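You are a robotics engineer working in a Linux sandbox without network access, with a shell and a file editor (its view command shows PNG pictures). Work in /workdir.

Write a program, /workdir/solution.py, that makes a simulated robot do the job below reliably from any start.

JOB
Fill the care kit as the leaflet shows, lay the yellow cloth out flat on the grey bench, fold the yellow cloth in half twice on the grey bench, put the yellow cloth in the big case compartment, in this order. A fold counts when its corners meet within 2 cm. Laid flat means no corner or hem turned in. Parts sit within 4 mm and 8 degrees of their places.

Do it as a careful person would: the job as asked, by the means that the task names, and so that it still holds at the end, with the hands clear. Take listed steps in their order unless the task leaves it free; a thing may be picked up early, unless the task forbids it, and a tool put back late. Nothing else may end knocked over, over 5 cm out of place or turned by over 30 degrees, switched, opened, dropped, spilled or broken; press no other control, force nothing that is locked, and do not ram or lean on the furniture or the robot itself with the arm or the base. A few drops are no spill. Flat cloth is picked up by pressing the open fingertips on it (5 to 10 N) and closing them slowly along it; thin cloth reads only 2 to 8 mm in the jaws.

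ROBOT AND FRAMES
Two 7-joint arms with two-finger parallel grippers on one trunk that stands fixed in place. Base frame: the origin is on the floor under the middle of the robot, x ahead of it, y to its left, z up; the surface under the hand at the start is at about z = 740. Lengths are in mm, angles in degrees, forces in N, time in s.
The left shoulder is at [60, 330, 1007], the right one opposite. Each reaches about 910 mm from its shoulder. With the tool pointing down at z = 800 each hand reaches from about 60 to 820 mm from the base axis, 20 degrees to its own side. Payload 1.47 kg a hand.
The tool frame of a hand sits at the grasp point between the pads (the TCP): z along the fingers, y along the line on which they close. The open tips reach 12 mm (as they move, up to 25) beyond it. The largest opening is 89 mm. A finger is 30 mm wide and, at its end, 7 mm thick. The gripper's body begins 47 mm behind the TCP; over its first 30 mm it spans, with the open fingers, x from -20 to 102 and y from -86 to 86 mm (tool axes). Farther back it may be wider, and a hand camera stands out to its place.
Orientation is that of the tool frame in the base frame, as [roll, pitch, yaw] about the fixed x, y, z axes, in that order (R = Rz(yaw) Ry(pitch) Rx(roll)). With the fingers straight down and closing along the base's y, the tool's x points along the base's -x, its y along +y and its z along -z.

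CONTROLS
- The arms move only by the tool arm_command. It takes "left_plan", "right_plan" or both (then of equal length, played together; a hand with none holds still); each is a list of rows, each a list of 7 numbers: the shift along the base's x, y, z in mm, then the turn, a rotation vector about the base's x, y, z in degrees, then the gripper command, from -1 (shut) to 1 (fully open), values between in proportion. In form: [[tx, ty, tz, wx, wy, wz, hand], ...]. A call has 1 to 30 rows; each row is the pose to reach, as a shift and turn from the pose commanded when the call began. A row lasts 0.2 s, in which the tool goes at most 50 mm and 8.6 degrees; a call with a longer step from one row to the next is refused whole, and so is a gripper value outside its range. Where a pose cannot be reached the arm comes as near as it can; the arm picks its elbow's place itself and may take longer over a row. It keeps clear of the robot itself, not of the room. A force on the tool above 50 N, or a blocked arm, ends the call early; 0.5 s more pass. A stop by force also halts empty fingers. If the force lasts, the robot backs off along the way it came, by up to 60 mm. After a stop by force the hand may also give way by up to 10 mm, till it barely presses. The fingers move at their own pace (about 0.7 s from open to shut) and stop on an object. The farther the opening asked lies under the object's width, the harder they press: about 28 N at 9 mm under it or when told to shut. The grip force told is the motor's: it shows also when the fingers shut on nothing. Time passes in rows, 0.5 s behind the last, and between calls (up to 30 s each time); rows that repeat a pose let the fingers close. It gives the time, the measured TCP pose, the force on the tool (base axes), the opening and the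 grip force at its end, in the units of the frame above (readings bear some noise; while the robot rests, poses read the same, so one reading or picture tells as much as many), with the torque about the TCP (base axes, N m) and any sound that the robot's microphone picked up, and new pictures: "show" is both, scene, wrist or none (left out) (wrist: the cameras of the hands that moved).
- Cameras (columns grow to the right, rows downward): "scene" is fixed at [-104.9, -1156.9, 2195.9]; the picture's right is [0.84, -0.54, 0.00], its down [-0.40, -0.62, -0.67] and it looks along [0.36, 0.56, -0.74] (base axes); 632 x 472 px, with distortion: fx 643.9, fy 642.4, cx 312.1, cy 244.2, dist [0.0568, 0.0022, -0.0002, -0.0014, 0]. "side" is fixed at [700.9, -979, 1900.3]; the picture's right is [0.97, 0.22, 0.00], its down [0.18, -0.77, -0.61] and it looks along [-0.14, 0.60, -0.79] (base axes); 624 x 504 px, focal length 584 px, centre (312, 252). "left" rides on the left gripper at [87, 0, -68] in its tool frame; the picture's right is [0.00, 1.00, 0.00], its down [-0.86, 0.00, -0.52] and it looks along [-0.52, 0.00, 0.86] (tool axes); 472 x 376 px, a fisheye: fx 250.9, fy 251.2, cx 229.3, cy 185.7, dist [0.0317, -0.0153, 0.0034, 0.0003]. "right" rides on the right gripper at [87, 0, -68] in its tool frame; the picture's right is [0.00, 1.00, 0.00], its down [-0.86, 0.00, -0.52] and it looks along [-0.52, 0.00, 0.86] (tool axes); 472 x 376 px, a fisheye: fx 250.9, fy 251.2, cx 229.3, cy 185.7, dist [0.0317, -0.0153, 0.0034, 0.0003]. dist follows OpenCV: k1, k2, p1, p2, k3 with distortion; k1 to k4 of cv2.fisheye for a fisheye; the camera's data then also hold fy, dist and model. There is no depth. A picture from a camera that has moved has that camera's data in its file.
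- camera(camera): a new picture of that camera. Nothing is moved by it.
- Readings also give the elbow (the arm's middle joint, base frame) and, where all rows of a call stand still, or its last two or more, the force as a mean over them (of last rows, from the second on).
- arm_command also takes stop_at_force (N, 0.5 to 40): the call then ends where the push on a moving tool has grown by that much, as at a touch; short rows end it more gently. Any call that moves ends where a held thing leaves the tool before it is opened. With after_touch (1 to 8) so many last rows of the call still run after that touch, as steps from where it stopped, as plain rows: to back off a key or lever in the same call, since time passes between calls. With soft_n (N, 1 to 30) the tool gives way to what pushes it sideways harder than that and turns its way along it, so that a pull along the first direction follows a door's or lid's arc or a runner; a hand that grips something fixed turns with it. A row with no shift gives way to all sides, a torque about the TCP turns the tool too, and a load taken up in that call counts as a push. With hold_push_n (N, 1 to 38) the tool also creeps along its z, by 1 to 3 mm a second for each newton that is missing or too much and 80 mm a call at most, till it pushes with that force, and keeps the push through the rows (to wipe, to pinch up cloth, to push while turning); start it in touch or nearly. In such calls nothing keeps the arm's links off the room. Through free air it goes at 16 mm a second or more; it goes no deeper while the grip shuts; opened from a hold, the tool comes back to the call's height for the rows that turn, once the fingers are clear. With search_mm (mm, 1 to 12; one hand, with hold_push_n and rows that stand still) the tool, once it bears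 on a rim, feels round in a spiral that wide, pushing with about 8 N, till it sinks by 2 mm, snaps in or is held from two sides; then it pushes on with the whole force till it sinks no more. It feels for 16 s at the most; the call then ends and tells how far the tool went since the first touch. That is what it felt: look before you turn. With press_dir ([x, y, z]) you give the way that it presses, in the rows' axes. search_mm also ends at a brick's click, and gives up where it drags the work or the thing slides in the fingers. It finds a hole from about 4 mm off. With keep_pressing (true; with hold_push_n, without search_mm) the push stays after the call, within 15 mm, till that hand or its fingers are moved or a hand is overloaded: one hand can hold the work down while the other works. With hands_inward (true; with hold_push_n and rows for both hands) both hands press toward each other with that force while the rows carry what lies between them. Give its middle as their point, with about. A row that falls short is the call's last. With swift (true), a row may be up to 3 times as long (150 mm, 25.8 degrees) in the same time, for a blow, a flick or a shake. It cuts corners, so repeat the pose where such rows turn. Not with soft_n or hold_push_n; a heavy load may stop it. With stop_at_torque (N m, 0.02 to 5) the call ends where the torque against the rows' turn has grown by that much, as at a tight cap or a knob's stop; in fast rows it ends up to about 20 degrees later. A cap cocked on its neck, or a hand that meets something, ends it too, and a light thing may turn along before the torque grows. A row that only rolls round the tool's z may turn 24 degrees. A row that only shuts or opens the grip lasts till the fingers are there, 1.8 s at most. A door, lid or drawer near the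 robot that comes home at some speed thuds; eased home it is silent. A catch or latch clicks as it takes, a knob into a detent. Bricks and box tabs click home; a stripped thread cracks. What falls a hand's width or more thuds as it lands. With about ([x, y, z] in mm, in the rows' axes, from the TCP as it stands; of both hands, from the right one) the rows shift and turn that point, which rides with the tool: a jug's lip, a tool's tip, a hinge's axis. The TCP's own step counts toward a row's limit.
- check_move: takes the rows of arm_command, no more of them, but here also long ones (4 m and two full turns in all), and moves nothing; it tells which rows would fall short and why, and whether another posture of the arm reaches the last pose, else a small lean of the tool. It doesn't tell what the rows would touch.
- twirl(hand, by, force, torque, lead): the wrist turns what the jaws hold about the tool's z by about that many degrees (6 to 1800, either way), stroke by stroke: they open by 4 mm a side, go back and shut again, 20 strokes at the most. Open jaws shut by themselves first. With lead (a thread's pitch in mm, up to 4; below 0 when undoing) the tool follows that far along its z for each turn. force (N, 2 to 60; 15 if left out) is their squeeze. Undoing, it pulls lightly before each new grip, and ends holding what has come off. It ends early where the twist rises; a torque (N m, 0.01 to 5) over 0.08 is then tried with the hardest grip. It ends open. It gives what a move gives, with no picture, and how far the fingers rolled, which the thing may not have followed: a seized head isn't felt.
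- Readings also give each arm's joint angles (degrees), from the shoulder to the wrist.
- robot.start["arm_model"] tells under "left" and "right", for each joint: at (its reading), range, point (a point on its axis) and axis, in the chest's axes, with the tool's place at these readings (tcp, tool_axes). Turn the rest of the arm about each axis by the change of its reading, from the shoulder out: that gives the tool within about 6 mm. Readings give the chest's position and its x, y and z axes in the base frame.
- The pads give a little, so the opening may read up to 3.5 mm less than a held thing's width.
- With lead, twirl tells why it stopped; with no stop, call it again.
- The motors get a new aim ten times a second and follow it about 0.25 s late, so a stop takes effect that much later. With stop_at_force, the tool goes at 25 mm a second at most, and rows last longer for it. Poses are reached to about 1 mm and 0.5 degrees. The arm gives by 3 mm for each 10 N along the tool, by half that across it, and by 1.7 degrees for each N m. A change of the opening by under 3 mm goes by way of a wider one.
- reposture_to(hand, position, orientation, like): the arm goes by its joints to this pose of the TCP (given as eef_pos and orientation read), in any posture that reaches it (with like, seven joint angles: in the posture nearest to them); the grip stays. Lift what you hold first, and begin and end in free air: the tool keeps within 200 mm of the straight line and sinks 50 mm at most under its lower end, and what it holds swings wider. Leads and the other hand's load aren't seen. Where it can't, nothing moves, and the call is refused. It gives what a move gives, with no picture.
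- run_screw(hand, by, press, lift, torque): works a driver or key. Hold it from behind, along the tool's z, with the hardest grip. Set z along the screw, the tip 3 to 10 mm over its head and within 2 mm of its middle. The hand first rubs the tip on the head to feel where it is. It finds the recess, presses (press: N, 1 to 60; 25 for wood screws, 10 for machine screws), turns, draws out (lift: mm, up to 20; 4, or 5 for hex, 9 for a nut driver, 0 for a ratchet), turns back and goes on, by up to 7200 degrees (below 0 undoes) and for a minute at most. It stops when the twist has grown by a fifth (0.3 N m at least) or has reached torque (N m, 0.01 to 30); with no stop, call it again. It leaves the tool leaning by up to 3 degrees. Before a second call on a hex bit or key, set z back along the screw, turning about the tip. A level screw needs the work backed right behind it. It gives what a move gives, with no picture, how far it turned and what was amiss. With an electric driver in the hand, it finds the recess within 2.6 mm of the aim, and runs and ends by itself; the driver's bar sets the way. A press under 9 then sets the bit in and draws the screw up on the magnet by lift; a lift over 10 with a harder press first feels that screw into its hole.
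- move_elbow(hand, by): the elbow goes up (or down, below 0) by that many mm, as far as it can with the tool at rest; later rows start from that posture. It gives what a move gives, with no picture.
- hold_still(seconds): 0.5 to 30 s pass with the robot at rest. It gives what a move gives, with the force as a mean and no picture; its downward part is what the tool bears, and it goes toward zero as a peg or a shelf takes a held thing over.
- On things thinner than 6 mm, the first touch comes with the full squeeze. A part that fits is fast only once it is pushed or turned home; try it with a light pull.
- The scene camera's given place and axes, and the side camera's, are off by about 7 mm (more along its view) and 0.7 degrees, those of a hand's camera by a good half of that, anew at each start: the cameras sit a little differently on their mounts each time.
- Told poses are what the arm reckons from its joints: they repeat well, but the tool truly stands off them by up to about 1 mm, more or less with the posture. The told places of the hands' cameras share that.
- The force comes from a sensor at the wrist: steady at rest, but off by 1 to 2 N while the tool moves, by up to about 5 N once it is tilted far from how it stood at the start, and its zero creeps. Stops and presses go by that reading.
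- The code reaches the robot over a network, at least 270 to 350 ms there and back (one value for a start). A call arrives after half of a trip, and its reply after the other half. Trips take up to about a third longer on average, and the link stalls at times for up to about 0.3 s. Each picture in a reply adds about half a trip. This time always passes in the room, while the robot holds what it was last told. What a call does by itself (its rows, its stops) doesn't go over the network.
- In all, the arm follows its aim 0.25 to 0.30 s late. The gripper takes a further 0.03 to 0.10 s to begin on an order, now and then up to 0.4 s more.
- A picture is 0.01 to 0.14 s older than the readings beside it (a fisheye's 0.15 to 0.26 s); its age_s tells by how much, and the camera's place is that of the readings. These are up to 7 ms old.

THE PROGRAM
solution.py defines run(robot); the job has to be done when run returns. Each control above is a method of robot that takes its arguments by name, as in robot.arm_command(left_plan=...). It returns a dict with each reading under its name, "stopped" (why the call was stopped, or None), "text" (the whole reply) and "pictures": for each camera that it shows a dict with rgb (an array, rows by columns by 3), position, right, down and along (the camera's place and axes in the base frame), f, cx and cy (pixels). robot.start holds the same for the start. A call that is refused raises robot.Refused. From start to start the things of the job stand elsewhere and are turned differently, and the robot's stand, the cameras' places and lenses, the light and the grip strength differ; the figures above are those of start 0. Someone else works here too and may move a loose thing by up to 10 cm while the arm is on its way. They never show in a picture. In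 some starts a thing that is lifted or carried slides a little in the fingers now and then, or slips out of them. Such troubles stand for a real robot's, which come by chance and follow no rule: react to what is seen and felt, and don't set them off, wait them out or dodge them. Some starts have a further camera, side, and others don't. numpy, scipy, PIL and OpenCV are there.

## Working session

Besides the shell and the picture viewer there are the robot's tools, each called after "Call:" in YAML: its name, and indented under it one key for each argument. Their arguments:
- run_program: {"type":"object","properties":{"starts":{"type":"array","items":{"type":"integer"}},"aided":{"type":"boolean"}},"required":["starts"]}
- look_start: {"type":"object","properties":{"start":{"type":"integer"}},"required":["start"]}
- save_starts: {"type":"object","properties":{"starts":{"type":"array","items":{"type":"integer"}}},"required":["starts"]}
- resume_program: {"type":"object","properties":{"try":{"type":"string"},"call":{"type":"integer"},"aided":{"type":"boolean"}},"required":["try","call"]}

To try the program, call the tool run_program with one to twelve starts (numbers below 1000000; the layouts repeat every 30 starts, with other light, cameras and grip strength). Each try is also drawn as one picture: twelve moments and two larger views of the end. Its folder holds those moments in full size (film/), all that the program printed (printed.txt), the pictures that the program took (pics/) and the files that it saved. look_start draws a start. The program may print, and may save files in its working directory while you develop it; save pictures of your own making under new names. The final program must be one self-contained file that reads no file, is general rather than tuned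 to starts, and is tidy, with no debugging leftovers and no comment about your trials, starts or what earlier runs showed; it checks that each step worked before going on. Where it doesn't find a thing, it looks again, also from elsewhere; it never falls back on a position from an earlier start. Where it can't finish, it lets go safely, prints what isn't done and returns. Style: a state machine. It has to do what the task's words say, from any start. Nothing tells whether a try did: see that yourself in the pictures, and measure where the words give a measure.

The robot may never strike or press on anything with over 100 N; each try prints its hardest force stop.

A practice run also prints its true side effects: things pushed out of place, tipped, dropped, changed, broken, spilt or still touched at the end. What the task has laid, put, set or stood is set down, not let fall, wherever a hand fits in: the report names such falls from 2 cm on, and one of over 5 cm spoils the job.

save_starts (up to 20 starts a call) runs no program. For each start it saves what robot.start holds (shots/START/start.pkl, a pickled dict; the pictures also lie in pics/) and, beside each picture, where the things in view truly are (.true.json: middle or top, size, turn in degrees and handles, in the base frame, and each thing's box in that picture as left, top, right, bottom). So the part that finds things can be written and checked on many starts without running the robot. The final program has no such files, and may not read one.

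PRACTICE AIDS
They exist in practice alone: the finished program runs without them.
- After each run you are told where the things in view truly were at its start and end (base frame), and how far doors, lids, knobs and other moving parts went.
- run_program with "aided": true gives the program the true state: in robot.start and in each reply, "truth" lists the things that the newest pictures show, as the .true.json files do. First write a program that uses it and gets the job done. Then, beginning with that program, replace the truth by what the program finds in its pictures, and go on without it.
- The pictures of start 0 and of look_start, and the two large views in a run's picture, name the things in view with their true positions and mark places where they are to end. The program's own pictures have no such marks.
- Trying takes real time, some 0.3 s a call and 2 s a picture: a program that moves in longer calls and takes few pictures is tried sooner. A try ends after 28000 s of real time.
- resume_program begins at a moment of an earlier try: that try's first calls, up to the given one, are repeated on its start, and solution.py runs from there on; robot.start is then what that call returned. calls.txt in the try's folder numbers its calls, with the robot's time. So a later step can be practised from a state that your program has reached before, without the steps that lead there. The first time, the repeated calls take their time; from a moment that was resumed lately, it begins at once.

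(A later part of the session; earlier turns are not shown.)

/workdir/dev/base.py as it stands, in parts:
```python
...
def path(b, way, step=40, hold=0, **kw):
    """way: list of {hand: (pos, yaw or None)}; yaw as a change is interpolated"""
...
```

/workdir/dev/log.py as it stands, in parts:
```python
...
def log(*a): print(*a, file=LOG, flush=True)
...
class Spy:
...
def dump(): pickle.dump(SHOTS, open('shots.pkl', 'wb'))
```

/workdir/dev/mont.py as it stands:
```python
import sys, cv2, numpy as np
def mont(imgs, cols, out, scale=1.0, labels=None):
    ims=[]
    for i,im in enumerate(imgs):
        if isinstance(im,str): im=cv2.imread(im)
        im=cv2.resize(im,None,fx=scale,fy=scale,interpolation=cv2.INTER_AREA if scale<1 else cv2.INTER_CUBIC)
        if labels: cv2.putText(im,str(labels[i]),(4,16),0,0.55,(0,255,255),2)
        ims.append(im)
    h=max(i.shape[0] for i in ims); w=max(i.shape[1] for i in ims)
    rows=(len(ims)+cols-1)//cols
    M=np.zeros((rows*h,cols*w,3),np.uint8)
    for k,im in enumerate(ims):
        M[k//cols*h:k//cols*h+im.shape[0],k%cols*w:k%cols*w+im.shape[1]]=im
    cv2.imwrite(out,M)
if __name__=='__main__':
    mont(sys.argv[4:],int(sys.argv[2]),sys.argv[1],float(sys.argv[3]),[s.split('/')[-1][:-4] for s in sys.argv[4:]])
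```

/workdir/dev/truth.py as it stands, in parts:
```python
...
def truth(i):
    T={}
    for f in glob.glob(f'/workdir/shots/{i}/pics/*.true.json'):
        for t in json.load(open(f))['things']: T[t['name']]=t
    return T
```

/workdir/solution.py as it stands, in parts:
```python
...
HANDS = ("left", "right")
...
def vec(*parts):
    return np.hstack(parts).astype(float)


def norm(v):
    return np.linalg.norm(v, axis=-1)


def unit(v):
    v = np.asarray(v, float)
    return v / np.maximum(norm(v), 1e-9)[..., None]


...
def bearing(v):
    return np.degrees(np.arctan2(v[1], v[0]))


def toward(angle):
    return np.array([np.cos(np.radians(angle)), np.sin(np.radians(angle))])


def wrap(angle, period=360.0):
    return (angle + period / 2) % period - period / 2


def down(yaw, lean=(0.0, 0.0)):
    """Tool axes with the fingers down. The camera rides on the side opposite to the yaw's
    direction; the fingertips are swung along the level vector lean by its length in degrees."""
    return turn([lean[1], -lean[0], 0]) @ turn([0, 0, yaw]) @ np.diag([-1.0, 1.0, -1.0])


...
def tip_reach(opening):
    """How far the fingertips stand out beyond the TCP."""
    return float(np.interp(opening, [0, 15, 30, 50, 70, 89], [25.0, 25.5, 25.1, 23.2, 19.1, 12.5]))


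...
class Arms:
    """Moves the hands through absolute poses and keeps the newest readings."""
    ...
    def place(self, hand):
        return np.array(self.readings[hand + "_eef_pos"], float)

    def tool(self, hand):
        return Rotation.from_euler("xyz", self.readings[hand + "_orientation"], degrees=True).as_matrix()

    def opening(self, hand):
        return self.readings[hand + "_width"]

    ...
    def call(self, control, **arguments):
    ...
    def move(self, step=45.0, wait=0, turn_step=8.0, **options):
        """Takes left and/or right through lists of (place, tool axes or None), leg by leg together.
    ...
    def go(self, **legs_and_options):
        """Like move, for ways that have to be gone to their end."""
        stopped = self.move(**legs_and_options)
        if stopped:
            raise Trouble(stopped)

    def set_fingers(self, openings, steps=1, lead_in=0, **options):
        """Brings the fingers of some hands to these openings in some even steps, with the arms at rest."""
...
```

```bash
cd /workdir; cat runs/008_start3/log.txt | cut -c1-260; ls runs/008_start3/pics
```

```text
start 3 variant 1 mode 0
  #1 [2.1 r3] repostu   R [402.7, -200.4, 999.6] y-60 j7 -99 w88.7 F[0.1, -0.1, -0.1] 
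  #2 [7.1 r6] arm_com   L [497.9, 221.3, 938.9] y158 j7 -8 w39.6 F[-0.2, 0.1, 0.5] 
  #3 [11.4 r10] arm_com   L [543.6, 270.3, 790.1] y-84 j7 97 w39.6 F[0.2, -0.1, 0.3] 
  #4 [12.7 r9] arm_com   L [543.4, 271.5, 767.1] y-84 j7 95 w39.6 F[-0.1, 0.3, 1.1] 
  #5 [16.4 r32] arm_com  shot4 L [546.6, 271.1, 767.9] y-84 j7 95 w6.0 F[1.6, 0.0, 9.1] 
  #6 [18.0 r13] arm_com   L [542.4, 271.3, 784.5] y-84 j7 96 w1.5 F[0.1, 0.3, -0.4] 
  #7 [21.0 r29] arm_com   L [444.2, 74.3, 768.8] y-84 j7 126 w1.5 F[0.2, -0.4, 1.9] 
  #8 [22.9 r10] arm_com  shot5 L [443.8, 75.0, 767.9] y-84 j7 126 w29.6 F[0.1, 0.1, -0.1] 
  #9 [24.5 r5] arm_com   L [443.7, 74.8, 812.8] y-84 j7 127 w29.6 F[0.0, 0.2, 0.1] 
  #10 [28.4 r6] arm_com   L [508.4, 224.9, 1010.3] y-0 j7 175 w88.7 F[-0.4, -0.2, -0.1] R [448.4, -134.5, 1010.4] y-60 j7 -94 w88.7 F[0.3, -0.1, 0.2] 
  #11 [None r2] camera left shot6 
CLOTH fetched [[391, 327, 741], [511, 309, 743], [696, 239, 741], [464, 35, 741]] 0.6 792.0
  #12 [34.1 r6] arm_com   L [625.4, 235.2, 902.0] y-126 j7 49 w40.0 F[-0.4, -0.2, 0.1] R [462.4, 3.6, 902.5] y143 j7 78 w40.0 F[0.2, 0.2, 0.2] 
  #13 [37.8 r6] arm_com   L [672.2, 236.5, 791.4] y-177 j7 -2 w40.0 F[-0.1, 0.1, -0.4] R [468.4, 58.7, 790.4] y80 j7 144 w40.0 F[0.1, 0.1, 0.1] 
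  #14 [39.4 r4] arm_com   L [671.8, 238.0, 766.5] y-177 j7 -3 w40.0 F[-0.1, 0.1, 0.1] R [468.5, 58.6, 767.3] y80 j7 144 w40.0 F[0.2, 0.2, 0.0] 
  #15 [47.7 r50] arm_com  shot8 L [674.2, 236.3, 766.0] y-177 j7 -2 w2.0 F[-2.5, -0.9, 8.9] R [469.9, 60.8, 766.0] y80 j7 144 w2.0 F[0.3, 0.3, 9.4] 
  #16 [49.5 r11] arm_com   L [671.5, 237.5, 781.6] y-177 j7 -2 w2.0 F[-1.9, -1.3, 0.1] R [468.9, 58.7, 781.8] y80 j7 144 w2.0 F[2.1, 1.8, 0.1] 
  #17 [53.0 r27] arm_com   L [238.5, 245.3, 1089.1] y-135 j7 80 w2.0 F[-0.1, 0.0, 0.1] R [237.2, 24.4, 1089.5] y135 j7 106 w1.5 F[0.2, 0.4, -0.3] 
  #18 [55.6 r13] arm_com   L [238.3, 269.9, 1090.5] y-135 j7 77 w2.0 F[-0.1, -1.4, 0.1] R [236.8, 0.6, 1090.0] y135 j7 104 w1.5 F[0.2, 1.4, 0.1] stopped in row 8 (right hand): the force on the tool changed by as much as 
  #19 [60.7 r32] arm_com   L [522.4, 264.9, 768.0] y-135 j7 39 w2.0 F[-0.1, 0.1, 0.3] R [523.3, 5.1, 768.5] y135 j7 82 w1.5 F[0.2, 0.1, 0.6] 
  #20 [62.5 r10] arm_com  shot10 L [522.7, 265.0, 767.1] y-135 j7 39 w29.9 F[-0.3, 0.2, 0.2] R [523.2, 5.0, 768.5] y135 j7 82 w29.6 F[0.1, 0.0, 0.1] 
  #21 [65.1 r7] arm_com   L [522.6, 265.8, 812.4] y-135 j7 44 w29.9 F[-0.2, 0.0, 0.1] R [523.3, 4.8, 812.7] y135 j7 82 w29.6 F[0.1, 0.4, -0.2] 
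  #22 [70.6 r7] arm_com   L [469.4, 194.0, 964.6] y65 j7 -100 w88.7 F[0.2, -0.1, 0.4] R [427.0, -137.1, 963.6] y-108 j7 -45 w88.7 F[0.0, 0.3, -0.1] 
  #23 [73.5 r5] arm_com   L [448.9, 165.0, 1009.6] y0 j7 -161 w88.7 F[-0.1, -0.1, 0.1] R [388.7, -194.8, 1010.6] y-60 j7 -95 w88.7 F[0.2, 0.3, 0.2] 
  #24 [None r2] camera left shot11 
CLOTH flat [[243, -36, 741], [241, 277, 744], [542, 283, 750], [547, -13, 753]] 0.93 757.0
  #25 [79.1 r6] arm_com   L [498.7, 221.9, 922.0] y159 j7 -10 w36.0 F[0.2, 0.2, -0.2] R [476.4, -77.2, 923.0] y-180 j7 32 w35.5 F[0.0, 0.2, -0.2] 
  #26 [84.2 r7] arm_com   L [535.0, 263.1, 790.3] y-89 j7 90 w36.0 F[-0.1, 0.2, -0.2] R [538.1, 7.0, 790.2] y94 j7 120 w35.5 F[0.1, 0.2, 0.0] 
  #27 [85.6 r4] arm_com   L [535.6, 263.6, 767.7] y-89 j7 87 w36.0 F[-0.1, 0.2, -0.1] R [537.9, 5.9, 767.4] y94 j7 120 w35.5 F[0.2, 0.0, 0.3] 
  #28 [94.5 r38] arm_com  shot13 L [537.0, 262.1, 765.9] y-89 j7 87 w2.0 F[-0.9, -0.1, 9.0] R [540.2, 8.1, 766.5] y95 j7 119 w2.0 F[-0.5, 0.7, 9.4] 
  #29 [96.3 r8] arm_com   L [535.5, 262.6, 783.1] y-89 j7 88 w2.0 F[-0.4, -1.5, -0.3] R [538.9, 6.5, 782.1] y95 j7 119 w2.0 F[0.2, 1.9, 0.3] 
  #30 [100.5 r17] arm_com   L [314.9, 259.3, 834.9] y-89 j7 118 w0.0 F[-1.2, 0.0, -1.0] R [316.0, -13.1, 835.4] y95 j7 136 w2.0 F[-1.1, -0.6, -1.0] stopped in row 17 (left hand): the held thing left the tool; the commanded 
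  #31 [102.7 r8] arm_com  shot15 L [317.2, 258.7, 836.0] y-89 j7 118 w29.9 F[-0.1, 0.2, -0.1] R [317.9, -12.1, 836.7] y95 j7 136 w29.9 F[0.3, 0.1, 0.2] 
  #32 [105.2 r3] arm_com   L [317.0, 258.9, 881.5] y-89 j7 117 w29.9 F[0.0, 0.3, -0.1] R [317.6, -12.1, 881.6] y95 j7 136 w29.9 F[0.2, 0.1, -0.2] 
  #33 [110.5 r6] arm_com   L [358.9, 204.0, 972.6] y113 j7 -22 w88.7 F[-0.2, 0.2, -0.1] R [323.9, -119.2, 972.8] y-146 j7 11 w88.7 F[0.2, 0.5, 0.1] 
  #34 [114.6 r6] arm_com   L [388.2, 164.8, 1010.5] y0 j7 -117 w88.7 F[-0.3, 0.1, -0.3] R [327.3, -194.5, 1010.0] y-60 j7 -70 w88.7 F[0.0, 0.1, 0.1] 
  #35 [None r2] camera left shot16 
CLOTH fold1 [[257, -39, 741], [255, 271, 744], [316, 250, 752], [280, -41, 742]] 0.48 762.0
GAP1 [ 61. -21.   8.] [23. -2.  1.]
  #36 [120.9 r7] arm_com   L [419.9, 249.9, 872.4] y162 j7 18 w40.0 F[0.0, 0.3, 0.1] R [299.4, 217.3, 872.6] y-8 j7 -116 w40.0 F[0.0, 0.0, -0.1] 
  #37 [123.1 r3] arm_com   L [423.5, 256.5, 789.7] y177 j7 52 w40.0 F[0.0, 0.2, 0.0] R [296.4, 256.0, 791.5] y-3 j7 -121 w40.0 F[0.2, 0.1, 1.0] 
  #38 [124.4 r2] arm_com   L [422.3, 257.5, 768.6] y177 j7 53 w40.0 F[0.2, 0.0, 0.1] R [296.3, 253.8, 767.2] y-3 j7 -121 w40.0 F[0.3, 0.0, 0.6] 
  #39 [132.7 r41] arm_com  shot18 L [422.9, 256.8, 764.4] y177 j7 54 w0.0 F[-2.4, 2.2, 9.7] R [295.4, 255.9, 768.3] y-3 j7 -121 w6.5 F[-1.4, -1.2, 9.7] 
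  #40 [135.1 r15] arm_com   L [422.3, 257.7, 783.1] y177 j7 52 w0.0 F[0.0, 0.3, -0.5] R [296.4, 253.1, 783.6] y-3 j7 -120 w2.0 F[0.2, 0.2, 0.0] 
FOLD PINCH MISSED
  #41 [140.4 r61] arm_com   L [407.7, -29.0, 771.7] y177 j7 79 w0.0 F[0.1, 0.4, 0.0] R [279.2, -30.3, 772.6] y-3 j7 -128 w2.0 F[0.2, 0.3, 1.0] 
  #42 [142.3 r17] arm_com  shot20 L [407.7, -28.7, 771.8] y177 j7 79 w29.9 F[-0.1, 0.4, 0.2] R [279.1, -30.2, 771.8] y-3 j7 -128 w29.9 F[0.1, 0.0, 0.5] 
  #43 [144.1 r11] arm_com   L [407.4, -27.8, 817.1] y177 j7 76 w29.9 F[-0.5, 0.2, -0.1] R [279.7, -30.7, 817.1] y-3 j7 -121 w29.9 F[0.3, 0.0, 0.1] 
  #44 [149.8 r8] arm_com   L [389.7, 84.3, 997.8] y14 j7 -85 w88.4 F[-0.3, 0.2, -0.2] R [323.9, -246.2, 998.0] y-56 j7 -85 w88.7 F[0.3, 0.2, -0.1] 
  #45 [151.3 r3] arm_com   L [388.3, 95.2, 1010.1] y0 j7 -98 w88.4 F[0.0, -0.1, -0.1] R [328.1, -264.5, 1009.9] y-60 j7 -84 w88.7 F[0.3, 0.3, 0.1] 
  #46 [None r2] camera left shot21 
CLOTH fold2 [[250, -27, 741], [221, 122, 741], [296, -39, 756], [279, -42, 741]] 0.29 779.0
GAP2 [[-12.0, -30.0, -4.0], [-40.0, 118.0, -4.0], [34.0, -42.0, 11.0], [18.0, -46.0, -4.0]]
  #47 [156.9 r8] arm_com   L [388.1, 247.1, 1009.8] y161 j7 28 w88.4 F[0.2, 0.0, 0.0] 
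  #48 [162.0 r7] arm_com   L [387.9, 398.9, 1010.3] y-38 j7 151 w88.4 F[0.0, 0.2, 0.0] 
  #49 [163.9 r4] arm_com   L [388.3, 434.9, 1010.3] y0 j7 175 w88.4 F[-0.1, -0.1, -0.3] 
  #50 [166.8 r6] arm_com   R [318.1, 49.9, 790.0] y1 j7 -136 w64.8 F[0.1, 0.2, 0.0] 
  #51 [168.1 r9] arm_com   R [317.8, 50.0, 766.4] y1 j7 -138 w64.8 F[0.4, 0.2, 0.8] 
  #52 [176.6 r90] arm_com  shot22 R [319.4, 51.1, 767.7] y0 j7 -138 w7.1 F[0.7, -0.8, 9.5] 
  #53 [178.8 r15] arm_com   R [317.9, 50.0, 785.2] y0 j7 -135 w2.4 F[0.4, 0.4, 0.1] 
  #54 [182.8 r33] arm_com  shot24 R [342.7, -187.5, 900.1] y0 j7 -134 w2.4 F[0.5, 0.4, 0.2] 
  #55 [185.7 r21] arm_com  shot25 R [343.4, -186.8, 789.8] y0 j7 -140 w2.4 F[1.0, 0.3, 2.6] 
  #56 [187.7 r15] arm_com  shot26 R [342.8, -186.9, 788.5] y1 j7 -141 w65.6 F[0.2, 0.1, 0.2] 
  #57 [189.4 r8] arm_com   R [343.2, -187.2, 833.9] y1 j7 -136 w65.6 F[0.3, 0.2, 0.0] 
  #58 [190.9 r4] arm_com  shot27 R [392.8, -186.3, 950.1] y-0 j7 -151 w88.4 F[0.6, 0.5, 0.2] 
CLOTH end 0.3 804.0
GAP3 [[-16.0, 90.0, -12.0], [-3.0, -23.0, 6.0], [32.0, -114.0, 6.0], [-12.0, 47.0, -0.0]]
000_left.json
000_left.png
000_right.json
000_right.png
000_scene.json
000_scene.png
000_side.json
000_side.png
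007_left.json
007_left.png
011_left.json
011_left.png
015_left.json
015_left.png
021_left.json
021_left.png
021_right.json
021_right.png
029_left.json
029_left.png
029_right.json
029_right.png
034_left.json
034_left.png
040_left.json
040_left.png
040_right.json
040_right.png
045_left.json
045_left.png
045_right.json
045_right.png
050_left.json
050_left.png
055_left.json
055_left.png
055_right.json
055_right.png
060_left.json
060_left.png
060_right.json
060_right.png
065_left.json
065_left.png
072_right.json
072_right.png
075_right.json
075_right.png
075_scene.json
075_scene.png
076_right.json
076_right.png
077_right.json
077_right.png
079_right.json
079_right.png
```

```bash
cd /workdir; cat > dev/shots.py <<'E'
import pickle,re,sys,cv2,numpy as np
sys.path.insert(0,'/workdir/dev')
from mont import mont
def load(run): return pickle.load(open(f'/workdir/runs/{run}/shots.pkl','rb'))
def tagged(run):
    out=[];last=None
    for l in open(f'/workdir/runs/{run}/log.txt'):
        m=re.search(r'shot(\d+)',l)
        if m: last=int(m.group(1))
        if l.startswith('CLOTH'): out.append((l.split()[1],last))
    return out
def bgr(s): return np.ascontiguousarray(np.asarray(s['pic']['rgb'])[:,:,::-1])
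if __name__=='__main__':
    out=sys.argv[1]; ims=[];lab=[]
    cols=int(sys.argv[2]); sc=float(sys.argv[3])
    for a in sys.argv[4:]:
        run,sel=a.split(':'); S=load(run)
        for t in sel.split(','):
            if t.isdigit(): ims.append(bgr(S[int(t)])); lab.append(f'{run[4:]} {t} {S[int(t)]["name"]}')
            else:
                for tag,i in tagged(run):
                    if tag==t or t=='all': ims.append(bgr(S[i])); lab.append(f'{run[4:]} {tag}')
    mont(ims,cols,out,sc,lab)
E
python3 dev/shots.py v/a.png 4 0.9 $(for s in 1 3 4 5 6 9 15 16 20 24 25 29; do echo 008_start$s:flat; done)
```

```text
(no output)
```

View /workdir/v/a.png

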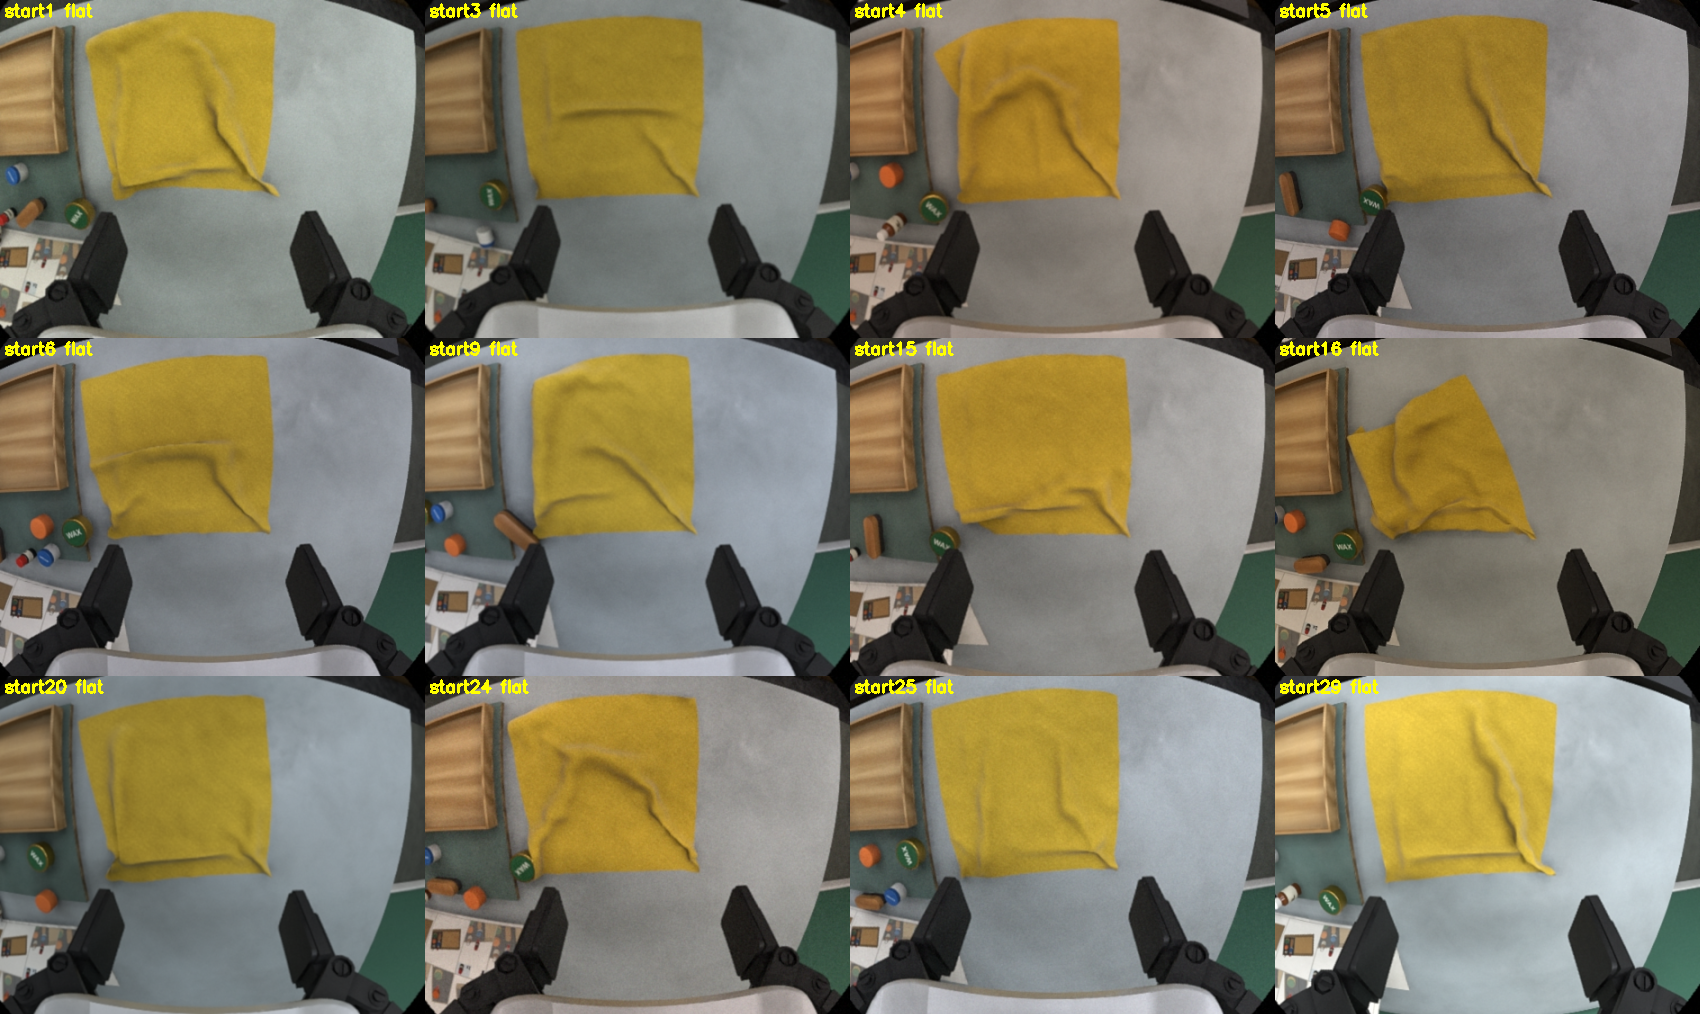

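```bash
cd /workdir; python3 dev/shots.py v/a.png 4 0.9 008_start1:fold1 008_start3:fold1,fold2,end 008_start5:fold1,fold2 008_start20:fold1,fold2,end 008_start29:fold1,fold2,end; grep -n "" runs/008_start29/log.txt | sed -n 30,62p | cut -c1-230; tail -3 runs/008_start6/log.txt | cut -c1-400;  tail -3 runs/008_start25/log.txt | cut -c1-400
```

```text
30:  #27 [88.6 r5] arm_com   L [649.5, 80.4, 791.0] y179 j7 23 w39.7 F[-0.2, -0.1, 0.3] R [447.5, -98.0, 789.9] y84 j7 138 w39.7 F[0.0, 0.0, -0.2] 
31:  #28 [89.9 r3] arm_com   L [648.9, 81.8, 766.3] y178 j7 23 w39.7 F[-0.2, 0.0, 0.1] R [447.9, -96.6, 767.3] y84 j7 141 w39.7 F[-0.5, 0.1, 0.4] 
32:  #29 [91.5 r7] arm_com   L [650.1, 80.7, 764.8] y179 j7 23 w40.3 F[-2.3, 0.6, 9.4] R [449.3, -96.1, 765.6] y84 j7 141 w40.3 F[-1.9, -1.5, 10.5] 
33:  #30 [99.6 r39] arm_com  shot13 L [649.9, 77.8, 765.8] y178 j7 23 w5.2 F[-1.2, -2.3, 10.0] R [451.2, -95.5, 766.3] y84 j7 141 w4.4 F[2.1, 1.5, 8.4] 
34:  #31 [102.8 r14] arm_com   L [648.4, 81.5, 778.1] y179 j7 23 w2.1 F[-0.8, -0.8, 0.2] R [448.0, -96.6, 782.3] y84 j7 139 w1.7 F[0.7, 0.9, -0.1] 
35:  #32 [106.4 r17] arm_com   L [238.0, 96.2, 1089.6] y-135 j7 87 w2.1 F[-0.3, -0.2, 0.0] R [237.0, -126.0, 1089.7] y135 j7 77 w1.7 F[-0.1, 0.2, -0.2] 
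36:  #33 [109.0 r10] arm_com   L [238.5, 119.5, 1091.3] y-135 j7 85 w2.1 F[-0.2, -1.9, 0.0] R [238.4, -149.3, 1090.0] y135 j7 74 w1.7 F[0.2, 2.1, -0.1] stopped in row 8 (left hand): the force on the tool changed by as much as w
37:  #34 [113.3 r20] arm_com   L [523.2, 114.5, 766.8] y-135 j7 74 w2.1 F[-0.2, 0.1, 0.2] R [524.2, -143.1, 771.6] y135 j7 76 w1.7 F[-1.8, 0.5, 7.5] 
38:  #35 [116.1 r12] arm_com  shot15 L [522.9, 114.6, 766.8] y-135 j7 74 w30.0 F[0.0, 0.2, 0.1] R [524.9, -143.4, 772.6] y135 j7 76 w29.6 F[0.3, 0.0, 0.2] 
39:  #36 [118.1 r3] arm_com   L [522.7, 114.5, 812.4] y-135 j7 73 w30.0 F[-0.2, -0.3, 0.0] R [522.4, -144.2, 813.9] y135 j7 74 w29.6 F[0.1, 0.4, 0.4] 
40:  #37 [123.6 r6] arm_com   L [469.5, 43.7, 963.2] y65 j7 -79 w88.8 F[0.1, 0.0, 0.2] R [427.3, -287.1, 963.7] y-108 j7 -68 w88.4 F[0.5, 0.1, -0.1] 
41:  #38 [126.5 r4] arm_com   L [448.0, 15.3, 1010.6] y-0 j7 -140 w88.8 F[-0.3, -0.1, -0.1] R [387.5, -344.7, 1010.2] y-60 j7 -121 w88.4 F[0.1, 0.4, 0.3] 
42:  #39 [None r2] camera left shot16 
43:CLOTH flat [[242, -177, 741], [256, 134, 741], [535, 138, 749], [551, -156, 747]] 0.88 763.0
44:  #40 [132.1 r5] arm_com   L [486.1, 75.0, 922.5] y158 j7 9 w35.7 F[0.1, -0.1, 0.3] R [469.2, -224.6, 922.1] y180 j7 12 w35.7 F[0.1, 0.5, 0.2] 
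45:  #41 [136.5 r6] arm_com   L [511.6, 117.9, 789.8] y-89 j7 118 w35.7 F[0.0, -0.1, 0.0] R [526.2, -137.0, 789.9] y94 j7 118 w35.7 F[0.0, 0.4, 0.1] 
46:  #42 [137.8 r3] arm_com   L [513.1, 117.4, 768.1] y-89 j7 118 w35.7 F[-0.1, -0.2, 0.1] R [526.7, -138.2, 767.9] y94 j7 119 w35.7 F[0.2, 0.3, 0.1] 
47:  #43 [139.5 r7] arm_com   L [514.0, 116.8, 765.5] y-89 j7 118 w36.3 F[-1.2, 1.1, 10.0] R [528.7, -137.1, 766.2] y94 j7 119 w36.3 F[-1.3, -1.3, 9.2] 
48:  #44 [153.2 r84] arm_com  shot18 L [513.9, 115.9, 765.4] y-89 j7 117 w2.1 F[-2.2, 0.4, 12.1] R [529.0, -136.5, 766.6] y94 j7 119 w7.1 F[-1.8, 0.5, 10.8] 
49:  #45 [155.0 r16] arm_com   L [512.2, 117.6, 781.2] y-89 j7 117 w2.1 F[-0.1, 0.0, 0.3] R [526.6, -137.9, 782.0] y94 j7 118 w2.1 F[0.0, 0.4, 0.3] 
50:  #46 [160.1 r49] arm_com   L [274.2, 114.1, 769.8] y-89 j7 133 w2.1 F[0.2, -2.0, 0.3] R [259.3, -155.5, 770.2] y94 j7 114 w2.1 F[0.3, 2.3, 0.5] 
51:  #47 [162.0 r15] arm_com  shot20 L [274.3, 114.4, 769.9] y-89 j7 133 w30.0 F[0.3, -0.3, 0.4] R [259.2, -155.6, 770.1] y94 j7 114 w30.0 F[0.0, 0.5, 0.1] 
52:  #48 [163.8 r17] arm_com   L [274.1, 114.3, 814.9] y-89 j7 131 w30.0 F[0.3, -0.2, 0.2] R [258.2, -155.8, 815.0] y94 j7 112 w30.0 F[0.1, 0.4, 0.1] 
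53:  #49 [169.1 r13] arm_com   L [341.3, 56.3, 945.3] y113 j7 -28 w88.8 F[-0.1, -0.3, 0.5] R [299.4, -266.5, 945.9] y-146 j7 -9 w88.8 F[0.2, 0.4, -0.4] 
54:  #50 [173.2 r7] arm_com   L [387.9, 14.7, 1010.0] y0 j7 -144 w88.8 F[0.1, -0.2, 0.3] R [328.0, -344.6, 1009.7] y-60 j7 -91 w88.8 F[-0.2, 0.3, 0.1] 
55:  #51 [None r4] camera left shot21 
56:CLOTH fold1 [[256, -174, 741], [252, 132, 741], [260, 137, 743], [286, -170, 744]] 0.39 768.0
57:GAP1 [8. 5. 2.] [30.  4.  3.]
58:  #52 [179.0 r9] arm_com   L [394.6, 99.9, 878.1] y161 j7 15 w39.9 F[0.3, -0.2, 0.7] R [275.6, 56.0, 878.1] y-5 j7 -116 w40.3 F[0.2, 0.4, 0.1] 
59:  #53 [182.2 r6] arm_com   L [394.6, 110.2, 790.2] y-177 j7 59 w39.9 F[0.2, -0.5, 0.1] R [268.6, 110.0, 790.1] y3 j7 -128 w40.3 F[0.0, 0.4, 0.6] 
60:  #54 [183.5 r8] arm_com   L [395.4, 111.0, 767.6] y-177 j7 63 w39.9 F[0.2, 0.1, 0.3] R [267.5, 109.5, 767.8] y3 j7 -130 w40.3 F[-0.1, 0.2, 1.2] 
61:  #55 [185.8 r20] arm_com   L [395.3, 110.9, 764.6] y-177 j7 64 w41.2 F[-2.8, 2.7, 9.6] R [268.1, 111.0, 767.0] y3 j7 -129 w40.7 F[-0.7, -0.8, 7.9] 
62:  #56 [194.9 r65] arm_com  shot23 L [396.3, 110.2, 765.3] y-177 j7 64 w3.6 F[-2.0, 2.0, 15.3] R [269.3, 111.6, 768.3] y3 j7 -130 w4.8 F[0.4, -1.0, 10.8] 
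  #32 [103.1 r15] arm_com  shot15 L [265.9, 130.7, 776.6] y-132 j7 77 w16.1 F[0.2, -0.1, 0.3] R [283.8, -121.6, 774.8] y145 j7 68 w16.1 F[0.1, 0.2, -0.3]  right hand out of reach, approached as far as the arm can: row 1 (row 1: the arm can't take that pose from this posture; short by 0.0 mm and 3.0 degrees)
  #33 [105.1 r8] arm_com   L [256.9, 147.1, 815.6] y-132 j7 76 w30.1 F[0.5, -0.3, 0.3] R [280.6, -136.2, 815.2] y145 j7 64 w30.1 F[0.0, 0.1, -0.1] 
TROUBLE the left hand fell short
  #34 [111.5 r15] arm_com  shot15 L [263.4, 245.0, 772.8] y-133 j7 78 w15.9 F[0.1, 0.2, -0.1] R [269.3, -14.0, 779.2] y141 j7 96 w15.9 F[0.1, -0.1, 0.1]  right hand out of reach, approached as far as the arm can: row 1 (row 1: the arm can't take that pose from this posture; short by 0.0 mm and 3.0 degrees)
  #35 [113.3 r9] arm_com   L [260.9, 251.5, 815.7] y-134 j7 78 w30.0 F[0.4, 0.2, 0.4] R [263.2, -29.6, 814.6] y141 j7 92 w30.0 F[0.1, -0.4, -0.5] 
TROUBLE the right hand fell short
```

View /workdir/v/a.png

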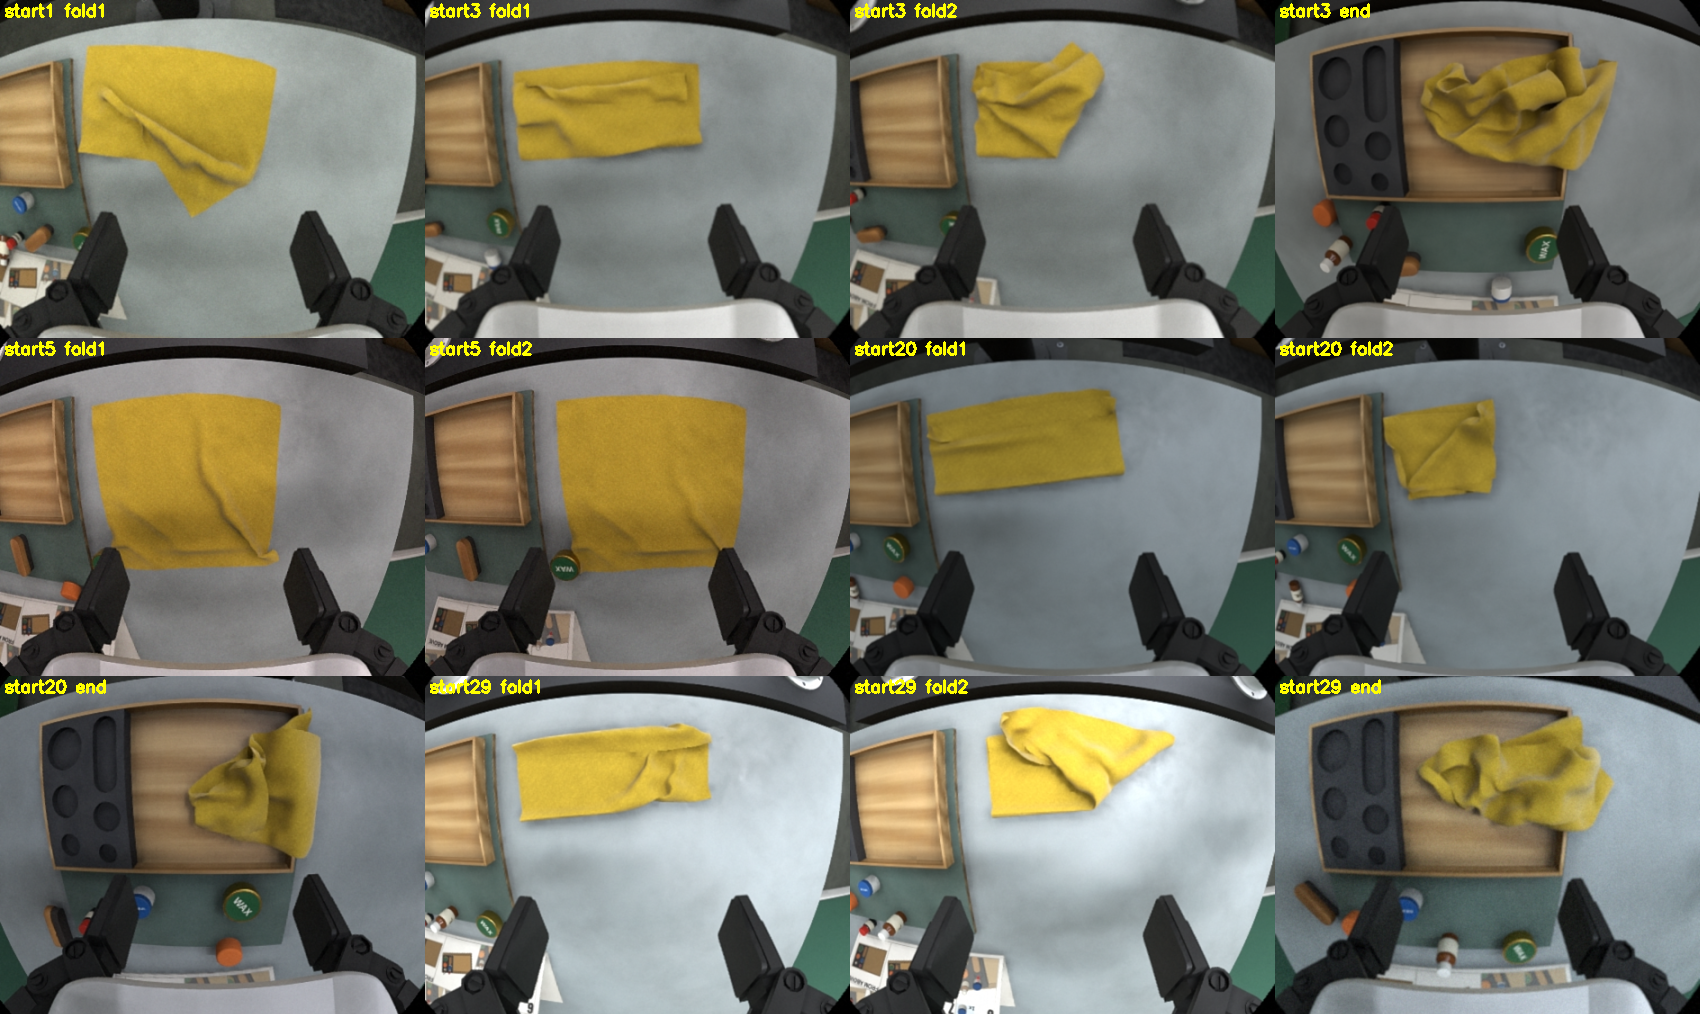

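```bash
cd /workdir; tail -7 runs/008_start6/log.txt | cut -c1-520; tail -3 runs/008_start24/log.txt | cut -c1-500; tail -2 runs/008_start1/log.txt | cut -c1-500; cat dev/truth.py; python3 - <<'E'
import json,glob
for s in range(30):
    T={}
    for f in glob.glob(f'shots/{s}/pics/*.true.json'):
        d=json.load(open(f))
        for t in (d if isinstance(d,list) else d.get('things',d.get('truth'))): T[t['name']]=t
    print(s,[round(x) for x in T['care kit case']['centre'][:2]],end='; ')
print(T['yellow cloth'])
E
```

```text
  #28 [89.4 r3] arm_com   L [524.5, 158.1, 767.6] y-132 j7 77 w35.7 F[0.3, -0.4, 0.5] R [520.0, -97.6, 766.6] y144 j7 70 w36.0 F[0.0, 0.2, 0.0] 
  #29 [92.9 r18] arm_com  shot13 L [525.7, 156.2, 766.2] y-132 j7 77 w2.1 F[-0.2, -1.5, 8.5] R [522.8, -93.9, 765.7] y144 j7 70 w2.1 F[-0.1, 2.6, 10.7] 
  #30 [94.9 r7] arm_com   L [523.9, 156.5, 783.0] y-132 j7 76 w2.1 F[0.5, -3.6, 0.1] R [519.5, -94.3, 780.3] y144 j7 70 w2.1 F[-0.2, 3.2, -0.2] 
  #31 [100.0 r26] arm_com   L [263.1, 135.6, 775.0] y-132 j7 78 w2.1 F[3.7, -21.6, 0.2] R [283.3, -126.5, 773.2] y145 j7 70 w3.1 F[-3.2, 21.9, 0.1] 
  #32 [103.1 r15] arm_com  shot15 L [265.9, 130.7, 776.6] y-132 j7 77 w16.1 F[0.2, -0.1, 0.3] R [283.8, -121.6, 774.8] y145 j7 68 w16.1 F[0.1, 0.2, -0.3]  right hand out of reach, approached as far as the arm can: row 1 (row 1: the arm can't take that pose from this posture; short by 0.0 mm and 3.0 degrees)
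  #33 [105.1 r8] arm_com   L [256.9, 147.1, 815.6] y-132 j7 76 w30.1 F[0.5, -0.3, 0.3] R [280.6, -136.2, 815.2] y145 j7 64 w30.1 F[0.0, 0.1, -0.1] 
TROUBLE the left hand fell short
  #53 [164.1 r9] arm_com   L [580.5, 166.7, 790.0] y-41 j7 151 w35.9 F[-0.6, -0.1, 0.4] R [585.6, -104.2, 790.5] y51 j7 154 w36.3 F[-0.5, -0.3, 1.7] 
  #54 [165.4 r7] arm_com   L [580.2, 166.4, 768.4] y-41 j7 150 w35.9 F[-0.7, 0.3, 0.4] R [592.4, -104.6, 783.4] y50 j7 154 w41.1 F[2.1, 0.8, 15.2] 
TROUBLE the right hand fell short
  #48 [163.7 r9] arm_com   L [628.3, 140.2, 860.9] y148 j7 22 w40.4 F[0.3, 0.1, 0.3] R [499.7, 146.2, 862.8] y-32 j7 -109 w39.6 F[-0.2, -0.6, -0.4]  right hand out of reach, approached as far as the arm can: row 21 (row 21: the arm would meet the other arm; short by 8.0 mm and 1.0 degrees)
TROUBLE the left hand fell short
import json,glob,os
def truth(i):
    T={}
    for f in glob.glob(f'/workdir/shots/{i}/pics/*.true.json'):
        for t in json.load(open(f))['things']: T[t['name']]=t
    return T
0 [343, -400]; 1 [443, -300]; 2 [493, -350]; 3 [343, -250]; 4 [343, -350]; 5 [343, -250]; 6 [343, -350]; 7 [343, -250]; Traceback (most recent call last):
  File "<stdin>", line 7, in <module>
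KeyError: 'care kit case'
```

```bash
cd /workdir; python3 - <<'E'
import sys; sys.path.insert(0,'dev')
from truth import truth
import pickle
for s in range(30):
    T=truth(s)
    k='care kit case' if 'care kit case' in T else None
    print(s,[round(x) for x in T[k]['centre'][:2]] if k else [(n,[round(x) for x in T[n]['centre'][:2]]) for n in T if 'board' in n or 'bench' in n],end='; ')
T=truth(3)
print()
print(T['yellow cloth']); print(list(T))
E
```

```text
0 [343, -400]; 1 [443, -300]; 2 [493, -350]; 3 [343, -250]; 4 [343, -350]; 5 [343, -250]; 6 [343, -350]; 7 [343, -250]; Traceback (most recent call last):
  File "<stdin>", line 7, in <module>
KeyError: 'centre'
```

```bash
cd /workdir; python3 - <<'E'
import sys; sys.path.insert(0,'dev')
from truth import truth
import numpy as np
for s in range(30):
    T=truth(s)
    for k,off in (('care kit case',(0,0)),('work board',(72,0))):
        if k in T and 'centre' in T[k]: print(s,(np.array(T[k]['centre'][:2])-off).round().astype(int).tolist(),end='; '); break
    else: print(s,'?',{n:T[n].get('centre') for n in T if 'oard' in n or 'ench' in n})
T=truth(3)
print()
print(T['yellow cloth']); print(list(T))
E
```

```text
0 [343, -400]; 1 [443, -300]; 2 [493, -350]; 3 [343, -250]; 4 [343, -350]; 5 [343, -250]; 6 [343, -350]; 7 [343, -250]; 8 ? {'grey bench': None}
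9 [393, -350]; 10 [443, -250]; 11 [443, -250]; 12 [393, -250]; 13 [343, -350]; 14 [343, -300]; 15 [443, -350]; 16 [343, -350]; 17 [443, -350]; 18 ? {'grey bench': None}
19 [343, -250]; 20 [393, -250]; 21 [393, -300]; 22 [443, -250]; 23 ? {'grey bench': None}
24 [393, -350]; 25 [343, -250]; 26 [443, -250]; 27 [343, -400]; 28 [393, -350]; 29 [343, -400]; 
{'name': 'yellow cloth', 'centre': [539.0, 314.0, 758.0], 'corners': [[410.0, 315.0, 771.0], [412.0, 306.0, 742.0], [686.0, 300.0, 752.0], [658.0, 398.0, 741.0]], 'top_z': 798.0, 'own_corners': [[412.0, 306.0, 742.0], [515.0, 314.0, 741.0], [658.0, 398.0, 741.0], [546.0, 247.0, 741.0]], 'lies_open': 0.25, 'box': [275, 91, 365, 238]}
['wax tin', 'round sponge', 'oil bottle', 'grease tub', 'paint bottle', 'saddle brush', 'yellow cloth', 'grey bench', 'big case compartment', 'care kit work board', 'care kit case', 'care kit leaflet']
```

```bash
cd /workdir; cat > dev/c.py <<'E'

def corners(): return np.array(TRUTH['yellow cloth']['own_corners'], float)
def report(tag):
    t = TRUTH['yellow cloth']; log('CLOTH', tag, corners().astype(int).tolist(), t['lies_open'], t['top_z'])
    return corners()
def look(a, ctr, tag, z=1000):
    a.go(left=[(vec(a.place('left')[:2], max(a.place('left')[2], 860)), None), (vec(ctr[0] + 40, ctr[1] + 60, z), down(-90))],
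         right=[(vec(a.place('right')[:2], max(a.place('right')[2], 860)), None), (vec(ctr[0], ctr[1] - 200, z), None)], wait=1)
    a.call('camera', camera='left')
    return report(tag)
def pinch(a, spots, w=40, push=8, thick=1, floor=740):
    for h in spots: a.asked[h] = w
    a.go(**{h: [(vec(p, 850), down(y)), (vec(p, 790), None)] for h, (p, y) in spots.items()})
    a.go(step=12, **{h: [(vec(p, floor + tip_reach(w) + thick + 1), None)] for h, (p, y) in spots.items()})
    a.set_fingers({h: 0 for h in spots}, steps=4, lead_in=4, hold_push_n=push)
    a.move(step=10, show='wrist', **{h: [(a.place(h) + [0, 0, 22], None)] for h in spots})
    return all(a.opening(h) > 0.9 for h in spots)
def both(a, way, half, yaws, **k):
    """way: list of (mid xyz, bearing of the line right->left, lean vector); yaws relative to that bearing."""
    return a.go(**{h: [(vec(m) + vec(toward(b), 0) * half * s, down(b + yaws[h], lean)) for m, b, lean in way] for h, s in (('left', 1), ('right', -1))}, **k)
def line(a):
    d = (a.place('left') - a.place('right'))[:2]
    return (a.place('left') + a.place('right')) / 2, bearing(d), norm(d) / 2
def let_go(a, u, tilt, w=16):
    a.set_fingers({h: w for h in HANDS}, steps=1, show='wrist')
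    a.go(step=12, **{h: [(a.place(h) - 40 * a.tool(h)[:, 2], None)] for h in HANDS})
def run(robot):
    try: work(robot)
    except Trouble as t: log('TROUBLE', t)
    finally: dump()
E
cat > dev/e7.py <<'E'
def midfold(a, pl, pr, yaws, L, end, u, tilt, thick, floor=740, tag=''):
    b = bearing(pl - pr)
    if not pinch(a, {'left': (pl, b + yaws['left']), 'right': (pr, b + yaws['right'])}, thick=thick): log('MISSED')
    m, b, half = line(a)
    top = floor + 25 + L
    both(a, [(vec(m[:2], top + 15), b, (0, 0))], half, yaws, step=25, show='both')
    b2 = b + wrap(bearing(u) + 90 - b, 180)
    s = end - u * (L + 25)
    both(a, [(vec(s - u * 20, top + 15), b2, (0, 0))], half, yaws, step=25, wait=3)
    both(a, [(vec(s, top - 15), b2, (0, 0)), (vec(s + u * (L - 20), floor + 50), b2, -u * tilt * 0.8), (vec(end, floor + 25 + 3 + 2 * thick), b2, -u * tilt)], half, yaws, step=18, wait=1)
    let_go(a, u, tilt)
def work(robot):
    a = Arms(Spy(robot)); a.call('camera', camera='left'); c = report('start')[:, :2]
    v = unit(c[1] + c[2] - c[0] - c[3])
    pl = (c[1] + c[2]) / 2 - 18 * v; pr = (c[0] + c[3]) / 2 + 18 * v
    m = c.mean(0)
    midfold(a, pl, pr, {'left': 180, 'right': 0}, 135, m + [70, 0], vec(1, 0), 25, 1)
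    c = look(a, m, 'fold1'); log('GAP1', c[0] - c[3], c[1] - c[2])
    c = c[:, :2]; e = c.mean(0); v = unit(c[1] + c[2] - c[0] - c[3]); n = vec(v[1], -v[0])
    midfold(a, e + n * 141, e + n * 14, {'left': 180, 'right': 0}, 135, e + n * 78 + v * 70, v, 25, 2)
    c = look(a, m, 'fold2'); log('GAP2', (c - c.mean(0)).round().tolist())
E
mk() { cat src/a_*.py src/b_*.py dev/log.py dev/c.py dev/$1.py > solution.py; }; mk e7; cat runs/008_start3/calls.txt | sed -n 20,28p | cut -c1-150
```

```text
20 62.5 s arm_command
21 65.1 s arm_command
22 70.6 s arm_command
23 73.5 s arm_command
24 73.8 s camera
25 79.1 s arm_command
26 84.2 s arm_command
27 85.6 s arm_command
28 94.5 s arm_command
```

Call:
resume_program:
  try: "runs/008_start3"
  call: 24
  aided: true

```text
start 3: the program ran to its end; ended at 117 s after 14 calls; force stops 0; side effects: none; picture: runs/009_start3/film.png
truly, at the start (base frame, mm): wax tin middle [533.0, -95.0, 765.0], turned 174.0 degrees; round sponge middle [491.0, -457.0, 755.0], turned -22.0 degrees; oil bottle middle [550.0, -432.0, 790.0], turned 93.0 degrees; grease tub middle [639.0, -154.0, 758.0], turned -89.0 degrees; paint bottle middle [477.0, -335.0, 777.0], turned 71.0 degrees; saddle brush middle [576.0, -334.0, 768.0], turned 103.0 degrees; yellow cloth middle [539.0, 314.0, 758.0], its own corners [[412.0, 306.0, 742.0], [515.0, 314.0, 741.0], [658.0, 398.0, 741.0], [546.0, 247.0, 741.0]], 25% lying open; grey bench top [585.0, -50.0, 740.0], turned -90.0 degrees; big case compartment top [343.0, -187.0, 757.0], turned -90.0 degrees; care kit work board middle [415.0, -250.0, 746.0], turned -90.0 degrees; care kit case middle [343.0, -250.0, 767.0], turned -90.0 degrees; care kit leaflet middle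 [766.0, -254.0, 873.0], turned -94.0 degrees
truly, at the end (base frame, mm): wax tin middle [533.0, -95.0, 765.0], turned 174.0 degrees; round sponge middle [491.0, -457.0, 755.0], turned -22.0 degrees; oil bottle middle [550.0, -432.0, 790.0], turned 93.0 degrees; grease tub middle [639.0, -154.0, 758.0], turned -89.0 degrees; paint bottle middle [477.0, -335.0, 777.0], turned 71.0 degrees; saddle brush middle [576.0, -334.0, 768.0], turned 103.0 degrees; yellow cloth middle [384.0, 128.0, 742.0], its own corners [[310.0, -32.0, 741.0], [313.0, 279.0, 747.0], [311.0, 286.0, 741.0], [311.0, -26.0, 741.0]], 51% lying open; grey bench top [585.0, -50.0, 740.0], turned -90.0 degrees; big case compartment top [343.0, -187.0, 757.0], turned -90.0 degrees; care kit work board middle [415.0, -250.0, 746.0], turned -90.0 degrees; care kit case middle [343.0, -250.0, 767.0], turned -90.0 degrees
```

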